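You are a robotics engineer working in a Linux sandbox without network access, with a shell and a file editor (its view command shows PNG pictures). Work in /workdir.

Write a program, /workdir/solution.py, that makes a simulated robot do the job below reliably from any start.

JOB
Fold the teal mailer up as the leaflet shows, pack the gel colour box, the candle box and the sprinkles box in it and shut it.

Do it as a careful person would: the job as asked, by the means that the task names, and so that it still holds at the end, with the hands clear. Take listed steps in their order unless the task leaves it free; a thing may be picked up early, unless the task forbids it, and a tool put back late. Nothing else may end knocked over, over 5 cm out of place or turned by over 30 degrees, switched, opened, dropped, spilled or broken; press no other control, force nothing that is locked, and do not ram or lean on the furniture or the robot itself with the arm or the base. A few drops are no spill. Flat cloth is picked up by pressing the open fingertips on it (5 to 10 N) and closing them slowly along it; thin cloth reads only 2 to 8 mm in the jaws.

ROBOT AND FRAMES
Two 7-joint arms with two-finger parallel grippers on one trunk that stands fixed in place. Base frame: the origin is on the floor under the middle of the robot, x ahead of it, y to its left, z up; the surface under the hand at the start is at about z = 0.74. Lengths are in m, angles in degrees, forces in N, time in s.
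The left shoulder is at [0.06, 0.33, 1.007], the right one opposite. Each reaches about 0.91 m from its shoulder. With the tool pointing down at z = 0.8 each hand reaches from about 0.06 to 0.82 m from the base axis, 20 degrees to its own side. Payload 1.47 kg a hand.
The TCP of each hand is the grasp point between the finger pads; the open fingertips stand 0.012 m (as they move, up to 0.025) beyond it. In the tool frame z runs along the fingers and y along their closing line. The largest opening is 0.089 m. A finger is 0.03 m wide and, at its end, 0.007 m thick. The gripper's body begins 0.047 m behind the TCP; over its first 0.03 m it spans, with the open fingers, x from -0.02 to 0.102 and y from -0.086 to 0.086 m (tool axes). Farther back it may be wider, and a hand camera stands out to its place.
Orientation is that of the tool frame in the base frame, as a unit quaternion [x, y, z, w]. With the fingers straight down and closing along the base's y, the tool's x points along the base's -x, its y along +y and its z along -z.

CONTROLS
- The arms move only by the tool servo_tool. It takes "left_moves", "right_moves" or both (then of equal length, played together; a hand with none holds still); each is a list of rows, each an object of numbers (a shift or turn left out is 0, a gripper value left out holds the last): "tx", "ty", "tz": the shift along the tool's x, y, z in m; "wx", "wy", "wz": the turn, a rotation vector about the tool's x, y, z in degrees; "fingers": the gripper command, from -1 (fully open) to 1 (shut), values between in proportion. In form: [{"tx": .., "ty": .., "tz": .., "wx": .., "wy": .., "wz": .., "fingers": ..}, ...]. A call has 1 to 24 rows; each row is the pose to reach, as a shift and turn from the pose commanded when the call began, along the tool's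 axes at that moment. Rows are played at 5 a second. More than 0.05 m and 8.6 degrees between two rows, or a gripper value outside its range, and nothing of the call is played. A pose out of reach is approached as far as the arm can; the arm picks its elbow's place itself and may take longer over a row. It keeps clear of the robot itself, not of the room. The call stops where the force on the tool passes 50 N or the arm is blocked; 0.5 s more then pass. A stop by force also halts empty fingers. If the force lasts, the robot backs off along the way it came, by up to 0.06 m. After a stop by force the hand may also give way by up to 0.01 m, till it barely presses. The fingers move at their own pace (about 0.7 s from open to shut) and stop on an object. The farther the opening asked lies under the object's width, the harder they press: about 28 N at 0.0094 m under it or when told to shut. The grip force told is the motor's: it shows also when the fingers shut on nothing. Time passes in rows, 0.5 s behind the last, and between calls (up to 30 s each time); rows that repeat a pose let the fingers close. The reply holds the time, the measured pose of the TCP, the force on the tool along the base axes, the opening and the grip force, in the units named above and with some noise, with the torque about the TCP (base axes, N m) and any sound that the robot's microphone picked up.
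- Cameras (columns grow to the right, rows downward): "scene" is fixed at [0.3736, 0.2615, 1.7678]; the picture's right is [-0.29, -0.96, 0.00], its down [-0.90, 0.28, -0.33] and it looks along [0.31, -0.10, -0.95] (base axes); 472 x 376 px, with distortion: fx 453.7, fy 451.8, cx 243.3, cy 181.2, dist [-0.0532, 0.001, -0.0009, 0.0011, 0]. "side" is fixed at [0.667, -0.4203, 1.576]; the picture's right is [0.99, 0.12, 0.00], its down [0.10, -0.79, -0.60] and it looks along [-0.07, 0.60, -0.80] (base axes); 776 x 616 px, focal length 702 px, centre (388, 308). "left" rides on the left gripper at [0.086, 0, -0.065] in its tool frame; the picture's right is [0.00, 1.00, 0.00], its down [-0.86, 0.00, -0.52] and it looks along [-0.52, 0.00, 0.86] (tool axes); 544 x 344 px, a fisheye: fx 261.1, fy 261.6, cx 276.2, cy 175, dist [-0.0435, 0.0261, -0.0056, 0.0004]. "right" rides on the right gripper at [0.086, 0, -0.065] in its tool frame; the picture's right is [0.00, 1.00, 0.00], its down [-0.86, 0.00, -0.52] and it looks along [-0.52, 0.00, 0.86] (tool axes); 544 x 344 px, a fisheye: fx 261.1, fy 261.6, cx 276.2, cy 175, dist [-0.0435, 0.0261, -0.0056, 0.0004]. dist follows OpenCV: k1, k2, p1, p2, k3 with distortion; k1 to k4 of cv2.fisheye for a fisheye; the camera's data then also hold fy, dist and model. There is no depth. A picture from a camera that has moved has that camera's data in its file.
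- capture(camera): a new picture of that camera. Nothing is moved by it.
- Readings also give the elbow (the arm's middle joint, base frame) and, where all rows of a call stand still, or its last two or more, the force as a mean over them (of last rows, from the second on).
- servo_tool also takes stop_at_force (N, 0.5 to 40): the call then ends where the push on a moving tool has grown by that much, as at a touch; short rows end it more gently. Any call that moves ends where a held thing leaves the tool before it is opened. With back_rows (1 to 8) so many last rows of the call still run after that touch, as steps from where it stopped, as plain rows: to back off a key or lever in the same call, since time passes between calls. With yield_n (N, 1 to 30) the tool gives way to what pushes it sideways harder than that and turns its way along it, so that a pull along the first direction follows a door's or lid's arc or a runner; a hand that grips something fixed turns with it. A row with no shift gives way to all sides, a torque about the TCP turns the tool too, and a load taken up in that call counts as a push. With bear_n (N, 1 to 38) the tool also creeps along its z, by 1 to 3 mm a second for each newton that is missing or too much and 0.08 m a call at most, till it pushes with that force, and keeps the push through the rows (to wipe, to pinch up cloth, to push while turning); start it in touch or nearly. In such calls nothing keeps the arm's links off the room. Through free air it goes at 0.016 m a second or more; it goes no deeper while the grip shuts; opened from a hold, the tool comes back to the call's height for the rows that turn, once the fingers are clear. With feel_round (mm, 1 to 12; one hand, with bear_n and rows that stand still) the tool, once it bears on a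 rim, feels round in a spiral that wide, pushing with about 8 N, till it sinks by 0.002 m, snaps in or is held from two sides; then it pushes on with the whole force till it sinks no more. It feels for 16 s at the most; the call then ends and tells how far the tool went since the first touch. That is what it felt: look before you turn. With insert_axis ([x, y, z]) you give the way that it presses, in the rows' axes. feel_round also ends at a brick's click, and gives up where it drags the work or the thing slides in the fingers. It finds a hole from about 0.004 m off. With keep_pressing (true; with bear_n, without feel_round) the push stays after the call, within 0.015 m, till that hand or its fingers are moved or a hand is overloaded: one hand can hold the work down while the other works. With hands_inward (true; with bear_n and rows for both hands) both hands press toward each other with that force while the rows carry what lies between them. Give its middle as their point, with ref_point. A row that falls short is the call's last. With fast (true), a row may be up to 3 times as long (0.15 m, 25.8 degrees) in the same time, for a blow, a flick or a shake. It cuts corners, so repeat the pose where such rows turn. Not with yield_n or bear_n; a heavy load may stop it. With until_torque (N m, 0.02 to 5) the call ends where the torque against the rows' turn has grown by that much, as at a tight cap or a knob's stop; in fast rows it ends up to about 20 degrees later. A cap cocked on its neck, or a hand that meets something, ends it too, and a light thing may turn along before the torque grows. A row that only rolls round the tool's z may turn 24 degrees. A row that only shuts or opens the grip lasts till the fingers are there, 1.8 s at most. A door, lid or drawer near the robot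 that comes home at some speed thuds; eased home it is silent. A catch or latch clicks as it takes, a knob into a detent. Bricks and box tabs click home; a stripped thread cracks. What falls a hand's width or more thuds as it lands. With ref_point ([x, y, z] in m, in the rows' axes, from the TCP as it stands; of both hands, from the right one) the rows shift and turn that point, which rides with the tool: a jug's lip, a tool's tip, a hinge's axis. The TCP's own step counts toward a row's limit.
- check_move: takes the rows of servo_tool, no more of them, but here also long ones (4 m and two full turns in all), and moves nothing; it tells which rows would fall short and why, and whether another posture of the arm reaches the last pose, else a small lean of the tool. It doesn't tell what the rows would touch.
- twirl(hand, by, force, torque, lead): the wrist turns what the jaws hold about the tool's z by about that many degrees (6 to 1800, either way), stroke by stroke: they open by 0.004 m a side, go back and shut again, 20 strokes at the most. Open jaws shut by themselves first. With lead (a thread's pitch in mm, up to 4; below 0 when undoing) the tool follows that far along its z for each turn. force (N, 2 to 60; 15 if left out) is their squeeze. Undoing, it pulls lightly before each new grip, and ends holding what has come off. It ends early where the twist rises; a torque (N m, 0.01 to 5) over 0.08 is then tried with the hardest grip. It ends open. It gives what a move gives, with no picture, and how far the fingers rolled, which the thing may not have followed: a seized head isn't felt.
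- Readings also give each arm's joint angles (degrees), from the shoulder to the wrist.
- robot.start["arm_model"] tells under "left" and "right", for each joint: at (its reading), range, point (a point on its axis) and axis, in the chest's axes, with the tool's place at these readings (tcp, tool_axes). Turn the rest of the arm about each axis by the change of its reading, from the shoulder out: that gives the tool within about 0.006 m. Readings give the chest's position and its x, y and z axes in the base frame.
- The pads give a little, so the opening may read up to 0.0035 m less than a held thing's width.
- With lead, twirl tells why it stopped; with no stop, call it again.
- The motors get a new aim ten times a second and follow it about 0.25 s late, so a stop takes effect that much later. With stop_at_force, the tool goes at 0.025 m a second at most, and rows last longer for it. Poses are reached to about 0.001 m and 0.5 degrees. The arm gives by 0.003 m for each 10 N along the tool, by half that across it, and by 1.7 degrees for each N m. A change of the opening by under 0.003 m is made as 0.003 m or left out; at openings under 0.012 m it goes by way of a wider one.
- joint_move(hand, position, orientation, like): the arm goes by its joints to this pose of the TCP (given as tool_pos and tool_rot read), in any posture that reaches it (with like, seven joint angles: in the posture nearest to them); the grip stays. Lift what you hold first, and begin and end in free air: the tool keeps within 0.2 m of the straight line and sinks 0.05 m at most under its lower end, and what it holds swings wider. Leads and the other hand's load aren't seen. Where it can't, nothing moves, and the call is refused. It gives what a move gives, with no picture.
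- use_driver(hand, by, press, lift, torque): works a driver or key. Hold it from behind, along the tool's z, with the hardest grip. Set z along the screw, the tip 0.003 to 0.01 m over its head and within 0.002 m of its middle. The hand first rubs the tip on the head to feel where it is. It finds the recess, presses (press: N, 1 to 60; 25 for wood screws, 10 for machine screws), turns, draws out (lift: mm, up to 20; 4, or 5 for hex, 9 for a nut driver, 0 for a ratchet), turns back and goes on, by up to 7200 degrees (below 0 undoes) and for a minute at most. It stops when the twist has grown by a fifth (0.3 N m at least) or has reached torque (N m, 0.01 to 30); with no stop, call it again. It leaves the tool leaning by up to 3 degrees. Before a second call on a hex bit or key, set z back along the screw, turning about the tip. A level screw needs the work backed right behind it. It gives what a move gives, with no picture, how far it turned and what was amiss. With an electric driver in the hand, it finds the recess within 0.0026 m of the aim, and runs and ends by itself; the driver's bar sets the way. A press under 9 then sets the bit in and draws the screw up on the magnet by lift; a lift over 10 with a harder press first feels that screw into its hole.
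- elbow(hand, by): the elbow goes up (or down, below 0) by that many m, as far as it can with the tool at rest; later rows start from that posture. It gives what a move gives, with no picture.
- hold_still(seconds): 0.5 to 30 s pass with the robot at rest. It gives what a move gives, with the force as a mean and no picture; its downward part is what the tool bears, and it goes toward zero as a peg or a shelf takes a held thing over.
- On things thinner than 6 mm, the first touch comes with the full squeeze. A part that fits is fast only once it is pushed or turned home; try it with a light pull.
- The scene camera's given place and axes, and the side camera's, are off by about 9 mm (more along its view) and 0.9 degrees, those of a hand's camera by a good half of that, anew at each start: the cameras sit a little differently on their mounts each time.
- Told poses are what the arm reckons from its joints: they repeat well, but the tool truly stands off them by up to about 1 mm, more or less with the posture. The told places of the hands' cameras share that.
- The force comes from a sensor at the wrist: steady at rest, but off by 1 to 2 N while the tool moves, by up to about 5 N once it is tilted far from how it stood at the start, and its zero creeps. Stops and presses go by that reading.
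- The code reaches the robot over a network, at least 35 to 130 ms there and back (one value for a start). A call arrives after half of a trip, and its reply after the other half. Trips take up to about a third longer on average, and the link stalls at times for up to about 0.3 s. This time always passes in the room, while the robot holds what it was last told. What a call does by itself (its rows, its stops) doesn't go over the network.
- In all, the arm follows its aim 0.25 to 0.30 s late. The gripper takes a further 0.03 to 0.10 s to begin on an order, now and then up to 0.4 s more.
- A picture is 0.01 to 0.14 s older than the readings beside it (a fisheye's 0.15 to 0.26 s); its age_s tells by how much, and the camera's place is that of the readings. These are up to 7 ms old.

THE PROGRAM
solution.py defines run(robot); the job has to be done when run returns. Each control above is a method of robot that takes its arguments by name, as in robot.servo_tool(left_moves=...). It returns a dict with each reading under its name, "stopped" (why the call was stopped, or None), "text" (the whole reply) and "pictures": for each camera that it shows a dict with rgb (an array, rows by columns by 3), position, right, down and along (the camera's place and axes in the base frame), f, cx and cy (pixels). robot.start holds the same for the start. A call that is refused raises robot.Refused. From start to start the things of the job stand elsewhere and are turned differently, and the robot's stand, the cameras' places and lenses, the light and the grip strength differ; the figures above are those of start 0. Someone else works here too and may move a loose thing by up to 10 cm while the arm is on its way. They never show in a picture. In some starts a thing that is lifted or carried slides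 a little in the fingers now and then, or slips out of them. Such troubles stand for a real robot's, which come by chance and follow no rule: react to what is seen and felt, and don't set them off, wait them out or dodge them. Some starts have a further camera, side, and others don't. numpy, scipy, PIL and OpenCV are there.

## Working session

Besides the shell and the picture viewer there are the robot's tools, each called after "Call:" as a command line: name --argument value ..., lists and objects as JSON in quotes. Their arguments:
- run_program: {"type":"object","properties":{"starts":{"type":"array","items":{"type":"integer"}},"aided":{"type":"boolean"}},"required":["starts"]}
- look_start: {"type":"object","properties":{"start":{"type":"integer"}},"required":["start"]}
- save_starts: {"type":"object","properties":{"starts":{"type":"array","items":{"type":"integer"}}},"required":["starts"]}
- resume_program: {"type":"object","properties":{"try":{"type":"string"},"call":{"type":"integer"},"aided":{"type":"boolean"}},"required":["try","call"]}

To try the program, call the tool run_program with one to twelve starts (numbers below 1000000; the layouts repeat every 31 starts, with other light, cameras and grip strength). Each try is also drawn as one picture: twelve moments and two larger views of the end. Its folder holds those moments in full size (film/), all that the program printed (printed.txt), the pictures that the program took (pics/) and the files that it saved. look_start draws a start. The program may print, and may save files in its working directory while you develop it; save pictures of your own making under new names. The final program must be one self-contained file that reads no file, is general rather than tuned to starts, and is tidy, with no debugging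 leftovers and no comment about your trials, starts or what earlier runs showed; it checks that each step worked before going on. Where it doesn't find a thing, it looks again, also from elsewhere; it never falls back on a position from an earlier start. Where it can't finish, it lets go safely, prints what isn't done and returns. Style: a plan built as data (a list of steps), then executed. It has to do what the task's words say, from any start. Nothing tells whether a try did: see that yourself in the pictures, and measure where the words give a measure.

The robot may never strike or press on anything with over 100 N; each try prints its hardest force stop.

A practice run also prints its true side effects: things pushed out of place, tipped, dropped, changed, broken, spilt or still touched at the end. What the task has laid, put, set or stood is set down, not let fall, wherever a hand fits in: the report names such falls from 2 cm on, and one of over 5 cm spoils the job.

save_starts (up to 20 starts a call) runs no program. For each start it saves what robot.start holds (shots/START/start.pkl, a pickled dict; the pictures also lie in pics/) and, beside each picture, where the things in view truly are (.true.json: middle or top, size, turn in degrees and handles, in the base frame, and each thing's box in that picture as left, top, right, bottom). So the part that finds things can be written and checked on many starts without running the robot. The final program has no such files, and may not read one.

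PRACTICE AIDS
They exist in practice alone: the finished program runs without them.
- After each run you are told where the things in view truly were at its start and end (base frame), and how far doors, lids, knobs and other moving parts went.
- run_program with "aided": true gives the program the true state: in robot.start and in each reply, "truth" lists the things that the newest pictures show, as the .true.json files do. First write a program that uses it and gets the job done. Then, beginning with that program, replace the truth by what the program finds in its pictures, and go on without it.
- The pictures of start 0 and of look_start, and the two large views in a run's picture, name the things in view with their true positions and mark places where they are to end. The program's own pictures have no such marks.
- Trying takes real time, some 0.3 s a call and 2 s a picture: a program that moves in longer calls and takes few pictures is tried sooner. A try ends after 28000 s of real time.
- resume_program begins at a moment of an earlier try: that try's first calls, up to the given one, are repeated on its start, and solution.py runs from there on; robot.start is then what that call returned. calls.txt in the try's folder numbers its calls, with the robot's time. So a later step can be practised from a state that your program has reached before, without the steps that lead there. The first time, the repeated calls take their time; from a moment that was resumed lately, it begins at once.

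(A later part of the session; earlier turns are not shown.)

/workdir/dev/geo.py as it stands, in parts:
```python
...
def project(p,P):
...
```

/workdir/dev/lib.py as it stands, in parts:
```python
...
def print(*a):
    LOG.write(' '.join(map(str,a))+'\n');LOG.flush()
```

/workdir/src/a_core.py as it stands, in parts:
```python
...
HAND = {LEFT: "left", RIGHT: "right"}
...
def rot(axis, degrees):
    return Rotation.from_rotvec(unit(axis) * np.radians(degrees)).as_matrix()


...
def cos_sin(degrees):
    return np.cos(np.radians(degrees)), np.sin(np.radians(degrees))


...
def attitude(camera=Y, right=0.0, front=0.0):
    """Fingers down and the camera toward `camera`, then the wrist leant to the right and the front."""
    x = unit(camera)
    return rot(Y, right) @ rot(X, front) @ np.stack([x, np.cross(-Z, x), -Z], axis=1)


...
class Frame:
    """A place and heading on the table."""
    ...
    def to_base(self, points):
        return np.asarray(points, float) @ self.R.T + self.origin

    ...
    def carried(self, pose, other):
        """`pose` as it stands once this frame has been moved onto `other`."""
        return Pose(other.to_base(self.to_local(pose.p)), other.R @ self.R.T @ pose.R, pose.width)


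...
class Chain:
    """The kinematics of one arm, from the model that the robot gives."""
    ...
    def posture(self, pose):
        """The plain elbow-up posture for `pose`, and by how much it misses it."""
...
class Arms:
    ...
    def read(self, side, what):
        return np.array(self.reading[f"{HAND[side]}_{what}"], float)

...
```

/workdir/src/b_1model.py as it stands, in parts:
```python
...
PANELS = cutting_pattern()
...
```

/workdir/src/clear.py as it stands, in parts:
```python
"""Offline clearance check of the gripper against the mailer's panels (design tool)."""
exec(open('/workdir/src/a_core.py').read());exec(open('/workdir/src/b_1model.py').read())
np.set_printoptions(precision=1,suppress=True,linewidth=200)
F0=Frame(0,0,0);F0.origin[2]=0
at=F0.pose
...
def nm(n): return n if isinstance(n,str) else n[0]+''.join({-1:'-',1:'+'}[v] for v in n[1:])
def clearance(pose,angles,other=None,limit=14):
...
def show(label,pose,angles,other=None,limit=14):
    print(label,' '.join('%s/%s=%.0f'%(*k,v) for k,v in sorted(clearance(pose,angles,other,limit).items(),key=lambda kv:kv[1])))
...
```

```bash
cd /workdir/runs/020_start14; python3 -c "
import cv2,numpy as np,pickle
a=[cv2.imread('pics/%s_side.png'%n) for n in ('022','029')]
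print(a[0].shape)
cv2.imwrite('/workdir/v/a.png',np.hstack([i[200:,200:] for i in a]))
D=pickle.load(open('data.pkl','rb'))
for n,w,r,aim,p in D[-5:]:
    if 'left_tool_pos' in r: print(n,w,r['left_tool_pos'],r['left_grip_width'],r['left_joint angles'],aim[-1][0],aim[-1][2])
print(D[-2][2]['text'][:1500])
"; tail -3 calls.txt | cut -c1-600
```

```text
(616, 776, 3)
19 raise_back:3 [0.4342, 0.2782, 0.8248] 0.003 [5.3, -7.5, 3.0, 155.4, -2.9, 22.4, 10.8] [447.86535895 278.64438485 802.21863987] 0.0
20 raise_back:5 [0.4345, 0.2782, 0.8248] 0.003 [5.3, -7.4, 3.0, 155.3, -2.9, 22.5, 10.7] [435.04283658 278.42056689 824.36578704] 0.0
21 raise_back:8 [0.4441, 0.2785, 0.8091] 0.003 [5.6, -0.4, 2.1, 148.2, 0.0, 29.1, 7.5] [435.04283658 278.42056689 824.36578704] 0.0
22 raise_back:9 [0.4045, 0.1871, 0.8282] 0.0065 [32.8, -10.5, -11.4, 159.5, 125.6, 17.0, -56.0] [444.42736102 278.58437437 809.09320379] 0.0
clock: 44.2
left_tool_pos: [0.4045, 0.1871, 0.8282]
left_tool_rot: [0.859, 0.354, 0.147, 0.34]
left_force: [-0.6, 1.0, 3.9]
left_ft_torque: [0.03, -0.03, -0.13]
left_grip_width: 0.0065
left_grasp_force: 10.4
left_joint angles: [32.8, -10.5, -11.4, 159.5, 125.6, 17.0, -56.0]
left_elbow: [0.063, 0.3398, 1.3041]
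right_tool_pos: [0.6664, -0.0562, 0.7657]
right_tool_rot: [0.907, 0.004, -0.003, -0.422]
right_force: [2.8, -0.9, -0.5]
right_ft_torque: [0.13, 0.17, 0.17]
right_grip_width: 0.0
right_grasp_force: 23.0
right_joint angles: [-5.0, 53.9, 23.2, 86.0, 46.2, 45.2, -26.7]
right_elbow: [0.3259, -0.3331, 1.1409]
left joints allow a turn about the tool's z of: [120.0, -300.0]
chest position: [-0.0, 0.0001, 1.0071]
chest axes: [[1.0, 0.0, 0.0], [0.0, 1.0, 0.0], [0.0, 0.0, 1.0]]
stops so far: 1, the hardest at 50 N
stopped in row 14 (left hand): the force on the tool passed its limit at 50 N (the readings are from after the stop); the commanded pose is now the measured one
21 40.3 s servo_tool
22 44.2 s servo_tool
23 44.3 s capture
```

View /workdir/v/a.png

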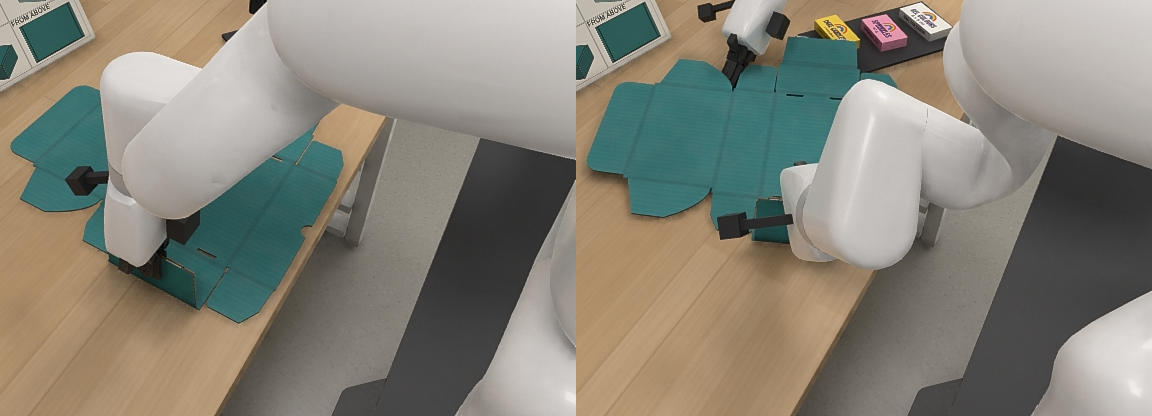

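```bash
cd /workdir/src; cat >> clear.py <<'EOF'
def touching(point,n,R,width=0.0):
    n=np.asarray(n,float)
    return at(np.asarray(point,float)+n*(1.5+15.5*abs(n@R[:,0])+(7+width/2)*abs(n@R[:,1])),R,width)
import pickle
_st=pickle.load(open('/workdir/shots/0/start.pkl','rb'));CH={s:Chain(_st,h) for s,h in HAND.items()}
def ik(side,pose,x,y,yaw=-90):
    return CH[side].posture(F0.carried(pose,Frame(x,y,yaw)))
def lean(toward,by,camera):
    c,s=cos_sin(toward);cc,cs=cos_sin(camera)
    return rot([-s,c,0],by)@attitude([cc,cs,0])
EOF
cat > /tmp/t2.py <<'EOF'
exec(open('/workdir/src/clear.py').read())
import functools,sys
gripper=functools.lru_cache(None)(gripper)
G=gripper(0.0)
for k in G:
    if k not in('tip',): G[k]=G[k][::3]
s=-1
for e in (1,-1):
  res=[]
  for tow in (180,200,220):
   for by in (0,15,30,45,55) if e<0 else (25,35,45,55):
    for cam in (-30,0,30,60,90,120,150,180):
     for z in (30,45):
      R=lean(tow,by,cam);worst=(99,None,None)
      for phi in (-15,0,30,60,90,115,140):
        c,sn=cos_sin(phi);u=np.array([s*c,-e*sn,0]);n=np.array([s*sn,e*c,0])
        A={('top',-1):62,('inner',-1):8,('wall',1):90,('wall',-1):90,('ear',s,e):max(phi,0)}
        if e<0: A['ear',s,1]=80
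        cl=clearance(touching([s*105,e*66.5,z]+42*u,n,R),A,limit=25)
        for k,v in cl.items():
            if k[1]==nm(('ear',s,e)) and k[0] in('tip','finger'): continue
            if v<worst[0]: worst=(v,k,phi)
        if worst[0]<0.5: break
      res.append((round(worst[0],1),tow,by,cam,z,worst[1:]))
  res.sort(key=lambda r:-r[0])
  for r in res[:10]: print(e,r)
EOF
time python3 /tmp/t2.py
```

```text
1 (np.float64(3.8), 220, 35, 180, 45, (('body', 'inner-'), 60))
1 (np.float64(0.5), 200, 35, -30, 45, (('body', 'wing-'), -15))
1 (np.float64(0.4), 180, 25, 120, 45, (('backbox', 'wing-'), -15))
1 (np.float64(0.4), 180, 45, 30, 30, (('body', 'wing-'), -15))
1 (np.float64(0.4), 180, 55, 30, 30, (('knuckle', 'inner-'), 0))
1 (np.float64(0.4), 220, 45, 30, 45, (('camera', 'wing-'), -15))
1 (np.float64(0.2), 180, 45, 120, 45, (('knuckle', 'inner-'), -15))
1 (np.float64(0.1), 220, 35, 0, 30, (('camera', 'wing-'), -15))
1 (np.float64(0.0), 180, 25, 180, 30, (('backbox', 'wing-'), 0))
1 (np.float64(0.0), 180, 25, 180, 45, (('backbox', 'wing-'), 0))
-1 (np.float64(15.3), 200, 15, 30, 45, (('tip', 'ear-+'), 90))
-1 (np.float64(13.8), 220, 15, 0, 45, (('knuckle', 'ear--'), 140))
-1 (np.float64(13.8), 220, 15, 180, 45, (('knuckle', 'ear--'), 140))
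-1 (np.float64(13.6), 180, 0, 0, 45, (('finger', 'ear-+'), 115))
-1 (np.float64(13.6), 180, 0, 180, 45, (('finger', 'ear-+'), 115))
-1 (np.float64(13.6), 200, 0, 0, 45, (('finger', 'ear-+'), 115))
-1 (np.float64(13.6), 200, 0, 180, 45, (('finger', 'ear-+'), 115))
-1 (np.float64(13.6), 200, 15, 0, 45, (('finger', 'ear-+'), 115))
-1 (np.float64(13.6), 200, 15, 180, 45, (('finger', 'ear-+'), 115))
-1 (np.float64(13.6), 220, 0, 0, 45, (('finger', 'ear-+'), 115))
real	0m12.643s
user	0m12.629s
sys	0m0.080s
```

```bash
cat > /tmp/t2.py <<'EOF'
exec(open('/workdir/src/clear.py').read())
import functools,sys
gripper=functools.lru_cache(None)(gripper)
G=gripper(0.0)
for k in G:
    if k not in('tip',): G[k]=G[k][::3]
s=-1;e=1
def score(tow,by,cam,z,r0,verbose=False):
      R=lean(tow,by,cam);worst=(99,None,None)
      for phi in (-12,0,20,40,60,90,115,140):
        c,sn=cos_sin(phi);u=np.array([s*c,-e*sn,0]);n=np.array([s*sn,e*c,0])
        A={('top',-1):64,('inner',-1):8,('wall',1):90,('wall',-1):90,('ear',s,e):max(phi,0)}
        rho=np.interp(phi,[0,70,140],[r0,44,40])
        P=touching([s*105,e*66.5,z]+rho*u,n,R)
        if verbose: show(phi,P,A,limit=20)
        cl=clearance(P,A,limit=25)
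        for k,v in cl.items():
            if k[1]==nm(('ear',s,e)) and k[0] in('tip','finger'): continue
            if v<worst[0]: worst=(float(v),k,phi)
        if worst[0]<0.5 and not verbose: break
      return worst
res=[]
for tow in (215,230,245,260,275):
   for by in (20,27,34,42):
    for cam in (150,165,180,195,210,225):
     for z in (25,35,45):
      for r0 in (55,63):
       w=score(tow,by,cam,z,r0);res.append((round(w[0],1),tow,by,cam,z,r0,w[1:]))
res.sort(key=lambda r:-r[0])
for r in res[:12]: print(e,r)
score(*res[0][1:6],True)
EOF
time python3 /tmp/t2.py
```

```text
1 (4.5, 245, 34, 180, 45, 63, (('knuckle', 'inner-'), 0))
1 (3.9, 215, 34, 180, 45, 55, (('knuckle', 'wing-'), 140))
1 (3.7, 230, 34, 180, 45, 55, (('body', 'inner-'), 60))
1 (2.9, 245, 34, 195, 45, 55, (('camera', 'inner-'), 140))
1 (2.9, 245, 34, 195, 45, 63, (('camera', 'inner-'), 140))
1 (2.4, 245, 42, 225, 45, 55, (('body', 'wall-'), 140))
1 (2.3, 245, 34, 225, 45, 63, (('backbox', 'wing-'), -12))
1 (2.2, 245, 42, 225, 45, 63, (('finger', 'inner-'), 0))
1 (2.0, 215, 27, 210, 45, 63, (('backbox', 'wing-'), -12))
1 (2.0, 230, 34, 195, 45, 55, (('camera', 'inner-'), 140))
1 (2.0, 245, 27, 180, 35, 63, (('knuckle', 'wing-'), 40))
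1 (1.7, 245, 34, 180, 45, 55, (('body', 'wing-'), -12))
-12 finger/ear-+=0 body/inner-=5 body/wing-=7 knuckle/inner-=7 tip/ear-+=8 finger/inner-=9 knuckle/wing-=15 tip/inner-=16 backbox/wing-=19
0 tip/ear-+=-1 finger/ear-+=-0 knuckle/inner-=4 tip/inner-=5 finger/inner-=5 body/inner-=7 body/wing-=11 knuckle/wing-=17
20 tip/ear-+=-1 finger/ear-+=-1 body/inner-=5 knuckle/inner-=8 tip/inner-=8 finger/inner-=9 body/wing-=9 knuckle/wing-=12
40 tip/ear-+=-1 finger/ear-+=-0 body/inner-=6 knuckle/wing-=12 knuckle/inner-=16 tip/inner-=16 finger/inner-=16 body/wing-=17
60 tip/ear-+=-1 finger/ear-+=2 body/inner-=7 knuckle/wing-=17
90 tip/ear-+=-0 finger/ear-+=6 knuckle/ear--=9 body/ear--=15 knuckle/wall-=20
115 tip/ear-+=-0 knuckle/wall-=7 knuckle/ear--=7 finger/ear-+=10 body/ear--=11 body/wall-=15
140 tip/ear-+=-0 finger/ear-+=8 knuckle/wall-=12 knuckle/ear--=13 body/ear--=16 body/wall-=16 camera/inner-=17
real	0m13.661s
user	0m13.740s
sys	0m0.092s
```

```bash
cat > /tmp/t2.py <<'EOF'
exec(open('/workdir/src/clear.py').read())
import functools,sys
gripper=functools.lru_cache(None)(gripper)
G=gripper(0.0)
for k in G:
    if k not in('tip',): G[k]=G[k][::3]
s=-1;e=1
def score(tow,by,cam,z,r0,verbose=False):
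      R=lean(tow,by,cam);worst=(99,None,None)
      for phi in (-12,0,20,40,60,90,115,140):
        c,sn=cos_sin(phi);u=np.array([s*c,-e*sn,0]);n=np.array([s*sn,e*c,0])
        A={('top',-1):TOP,('inner',-1):0,('wall',1):90,'lid':LID,('wall',-1):90,('ear',s,e):max(phi,0)}
        rho=np.interp(phi,[0,70,140],[r0,44,40])
        P=touching([s*105,e*66.5,z]+rho*u,n,R)
        if verbose: show(phi,P,A,limit=20)
        cl=clearance(P,A,limit=25)
        for k,v in cl.items():
            if k[1]==nm(('ear',s,e)) and k[0] in('tip','finger'): continue
            if v<worst[0]: worst=(float(v),k,phi)
        if worst[0]<2.5 and not verbose: break
      return worst
for TOP,LID in eval(sys.argv[1]):
  res=[]
  for tow in (180,195,210,225,240):
   for by in (20,30,40,50):
    for cam in (60,90,120,150,180,210):
     for z in (25,35,45):
      for r0 in (50,60):
       w=score(tow,by,cam,z,r0);res.append((round(w[0],1),tow,by,cam,z,r0,w[1:]))
  res.sort(key=lambda r:-r[0])
  for r in res[:6]: print(TOP,LID,r)
EOF
python3 /tmp/t2.py "[(35,0),(35,-12)]" > /tmp/o1 & python3 /tmp/t2.py "[(70,-12),(0,0)]"; wait; cat /tmp/o1
```

```text
70 -12 (7.6, 210, 30, 180, 45, 50, (('knuckle', 'wing-'), 140))
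70 -12 (6.8, 240, 30, 210, 45, 60, (('backbox', 'wing-'), -12))
70 -12 (6.2, 225, 30, 180, 45, 60, (('finger', 'inner-'), 0))
70 -12 (5.6, 225, 30, 180, 45, 50, (('body', 'wing-'), -12))
70 -12 (4.5, 240, 30, 180, 45, 60, (('body', 'wing-'), -12))
70 -12 (4.1, 210, 30, 180, 35, 50, (('body', 'inner-'), 60))
0 0 (15.1, 210, 50, 120, 25, 60, (('body', 'wing-'), 140))
0 0 (15.1, 210, 50, 120, 35, 60, (('knuckle', 'wing-'), -12))
0 0 (14.6, 210, 50, 120, 45, 60, (('knuckle', 'wing-'), -12))
0 0 (12.8, 195, 50, 90, 25, 60, (('camera', 'wing-'), 140))
0 0 (12.0, 195, 50, 90, 35, 60, (('camera', 'wing-'), 115))
0 0 (12.0, 195, 50, 90, 45, 60, (('camera', 'wing-'), 115))
35 0 (8.5, 225, 40, 150, 45, 60, (('body', 'wing-'), 0))
35 0 (8.3, 225, 40, 180, 45, 50, (('knuckle', 'ear--'), 115))
35 0 (8.3, 225, 40, 180, 45, 60, (('knuckle', 'ear--'), 115))
35 0 (6.7, 240, 50, 90, 35, 50, (('backbox', 'ear--'), 140))
35 0 (6.6, 240, 50, 90, 45, 60, (('body', 'wing-'), -12))
35 0 (6.5, 240, 50, 90, 45, 50, (('body', 'wing-'), -12))
35 -12 (17.1, 225, 50, 60, 45, 60, (('camera', 'wing-'), -12))
35 -12 (13.2, 225, 30, 180, 35, 60, (('knuckle', 'ear--'), 115))
35 -12 (12.8, 240, 50, 90, 45, 50, (('backbox', 'ear--'), 140))
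35 -12 (12.8, 240, 50, 90, 45, 60, (('backbox', 'ear--'), 140))
35 -12 (12.6, 225, 30, 180, 45, 60, (('body', 'wing-'), -12))
35 -12 (11.6, 225, 30, 210, 45, 60, (('backbox', 'wing-'), -12))
```

```bash
cd /workdir; cat dev/top.py; cat dev/geo.py; python3 - <<'EOF'
import json,glob
names=set()
for s in range(31):
    T={}
    for f in glob.glob(f'/workdir/shots/{s}/pics/*.true.json'):
        for t in json.load(open(f))['things']: T[t['name']]=t
    names|={n for n in T if 'mailer' not in n}
    g=lambda n:(int(T[n]['centre'][0]*1000),int(T[n]['centre'][1]*1000),int(T[n].get('yaw',0))) if n in T else None
    print(s,g('teal mailer'),g('black slate board'),g('sprinkles box'),end=' | ' if s%2==0 else '\n')
print(names)
EOF
```

```text
import pickle,sys,json
from geo import *
def top(p,res=0.004,z=0.741):
    Y,X=np.meshgrid(np.arange(0.95,-0.65,-res),np.arange(1.15,0.05,-res))
    P=np.stack([X.ravel(),Y.ravel(),np.full(X.size,z)],1)
    uv=project(p,P).astype(np.float32)
    return cv2.remap(p['rgb'][:,:,::-1],uv[:,0].reshape(X.shape),uv[:,1].reshape(X.shape),cv2.INTER_LINEAR)
ims=[]
for s in map(int,sys.argv[1:]):
    d=pickle.load(open(f'/workdir/shots/{s}/start.pkl','rb'))
    res=0.005
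    a=top(d['pictures']['scene'],res);b=top(d['pictures'].get('side',d['pictures']['scene']),res)
    sa=cv2.cvtColor(a,cv2.COLOR_BGR2HSV)[...,1];sb=cv2.cvtColor(b,cv2.COLOR_BGR2HSV)[...,1]
    im=np.where((sa>sb.astype(int)+25)[...,None]|(b.sum(2)==0)[...,None],a,b).copy()
    cv2.line(im,(0,int(0.85/res)),(400,int(0.85/res)),(255,0,0));cv2.line(im,(int(0.95/res),0),(int(0.95/res),400),(255,0,0))
    cv2.putText(im,str(s),(5,20),0,0.7,(0,0,255),2);ims.append(im)
ims+=[ims[0]*0]*(-len(ims)%4)
cv2.imwrite('/workdir/v/a.png',np.vstack([np.hstack(ims[i*4:i*4+4]) for i in range(len(ims)//4)]))
import numpy as np, cv2
from scipy.spatial.transform import Rotation as Rot

def cam_axes(p):
    M=np.array([p['right'],p['down'],p['along']],float)
    u,_,vt=np.linalg.svd(M)
    return u@vt
def project(p,P):
    P=np.atleast_2d(np.asarray(P,float))
    c=(P-np.asarray(p['position']))@cam_axes(p).T
    fx=p['f'];fy=p.get('fy',fx);m=p.get('model')
    if m=='fisheye':
        r=np.hypot(c[:,0],c[:,1]);th=np.arctan2(r,c[:,2]);k=p['dist']
        td=th*(1+k[0]*th**2+k[1]*th**4+k[2]*th**6+k[3]*th**8)
        x=c[:,0]*td/np.maximum(r,1e-9);y=c[:,1]*td/np.maximum(r,1e-9)
    else:
        x=c[:,0]/c[:,2];y=c[:,1]/c[:,2]
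        if m is not None:
            k1,k2,p1,p2,k3=p['dist'];r2=x*x+y*y;g=1+k1*r2+k2*r2**2+k3*r2**3
            x,y=x*g+2*p1*x*y+p2*(r2+2*x*x),y*g+p1*(r2+2*y*y)+2*p2*x*y
    return np.stack([fx*x+p['cx'],fy*y+p['cy']],1)
def rays(p,uv):
    uv=np.atleast_2d(np.asarray(uv,float))
    fx=p['f'];fy=p.get('fy',fx);m=p.get('model')
    x=(uv[:,0]-p['cx'])/fx;y=(uv[:,1]-p['cy'])/fy
    if m=='fisheye':
        td=np.hypot(x,y);th=td.copy();k=p['dist']
        for _ in range(12): th=td/(1+k[0]*th**2+k[1]*th**4+k[2]*th**6+k[3]*th**8)
        s=np.sin(th)/np.maximum(td,1e-9)
        d=np.stack([x*s,y*s,np.cos(th)],1)
    else:
        if m is not None:
            K=np.array([[fx,0,p['cx']],[0,fy,p['cy']],[0,0,1]])
            q=cv2.undistortPoints(uv[:,None],K,np.asarray(p['dist']))[:,0];x,y=q[:,0],q[:,1]
        d=np.stack([x,y,np.ones_like(x)],1);d/=np.linalg.norm(d,axis=1)[:,None]
    return d@cam_axes(p)
def on_plane(p,uv,z):
    d=rays(p,uv);o=np.asarray(p['position'])
    return o+d*((z-o[2])/d[:,2])[:,None]
0 (576, 279, -99) (584, -77, -102) (584, -77, -106) | 1 (585, 175, -6) (574, -150, 169) (574, -150, 165)
2 (521, 130, -68) (457, -316, -14) (457, -316, -18) | 3 (445, 160, -67) (477, -272, -163) (477, -272, -167)
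4 (445, 205, -101) (465, -204, -94) (465, -204, -98) | 5 (456, 206, -71) (459, -162, 101) (459, -162, 97)
6 (469, 140, -74) (486, -212, 99) (486, -212, 95) | 7 (449, 255, -73) (467, -126, -78) (467, -126, -82)
8 (562, 147, -19) (513, -248, 84) (513, -248, 80) | 9 (578, 257, -79) (512, -90, -89) (512, -90, -93)
10 (487, 76, -71) (516, -291, -90) (516, -291, -94) | 11 (522, 248, -61) (471, -175, -177) (471, -175, 179)
12 (564, 179, -17) (563, -169, -70) (563, -169, -74) | 13 (536, 194, -71) (570, -224, 127) (570, -224, 123)
14 (506, 130, -87) (501, -310, 146) (501, -310, 142) | 15 (560, 254, -84) (600, -173, 83) (600, -173, 79)
16 (564, 217, -91) (547, -169, -67) (547, -169, -71) | 17 (484, 205, -61) (453, -217, -127) (453, -217, -131)
18 (449, 196, -127) None (417, -160, 82) | 19 (575, 68, 22) (507, -273, 77) (507, -273, 73)
20 (454, 237, -102) (453, -167, 171) (453, -167, 167) | 21 (453, 101, -77) (468, -255, 83) (468, -255, 79)
22 (437, 149, -92) (456, -219, -90) (456, -219, -94) | 23 (495, 110, -112) (512, -314, 73) (512, -314, 69)
24 (544, 224, -63) (552, -144, -107) (552, -144, -111) | 25 (498, 151, -57) (446, -264, -98) (446, -264, -102)
26 (439, 175, -85) None (480, -268, 73) | 27 (499, 152, -52) (484, -185, -121) (484, -185, -125)
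28 (472, 163, -61) (497, -274, -138) (497, -274, -142) | 29 (455, 220, -80) (480, -214, -94) (480, -214, -98)
30 (512, 165, -93) (562, -213, -57) (562, -213, -61) | {'black slate board', 'sprinkles box', 'candle box', 'gel colour box'}
```

```bash
cd /workdir/dev; cat > top2.py <<'EOF'
import pickle,sys,json
exec(open('/workdir/src/a_core.py').read());exec(open('/workdir/src/b_1model.py').read())
from geo import project
def top(p,res=0.004,z=0.741):
    Yy,Xx=np.meshgrid(np.arange(0.95,-0.45,-res),np.arange(1.1,0.15,-res))
    P=np.stack([Xx.ravel(),Yy.ravel(),np.full(Xx.size,z)],1)
    uv=project(p,P).astype(np.float32)
    return cv2.remap(p['rgb'][:,:,::-1],uv[:,0].reshape(Xx.shape),uv[:,1].reshape(Xx.shape),cv2.INTER_LINEAR)
ims=[]
for s in map(int,sys.argv[1:]):
    d=pickle.load(open(f'/workdir/shots/{s}/start.pkl','rb'))
    res=0.005
    a=top(d['pictures']['scene'],res);b=top(d['pictures'].get('side',d['pictures']['scene']),res)
    sa=cv2.cvtColor(a,cv2.COLOR_BGR2HSV)[...,1];sb=cv2.cvtColor(b,cv2.COLOR_BGR2HSV)[...,1]
    im=np.where((sa>sb.astype(int)+25)[...,None]|(b.sum(2)==0)[...,None],a,b).copy()
    F=Frame(490,250,-90)
    for n,pn in PANELS.items():
        P=F.to_base(np.c_[pn.outline,0*pn.outline[:,0]])/1000
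        cv2.polylines(im,[np.int32(np.c_[(0.95-P[:,1])/res,(1.1-P[:,0])/res])],True,(255,0,0))
    cv2.putText(im,str(s),(5,20),0,0.7,(0,0,255),2);ims.append(im)
ims+=[ims[0]*0]*(-len(ims)%6)
cv2.imwrite('/workdir/v/a.png',np.vstack([np.hstack(ims[i*6:i*6+6]) for i in range(len(ims)//6)]))
EOF
python3 top2.py $(seq 0 29)
```

```text
(no output)
```

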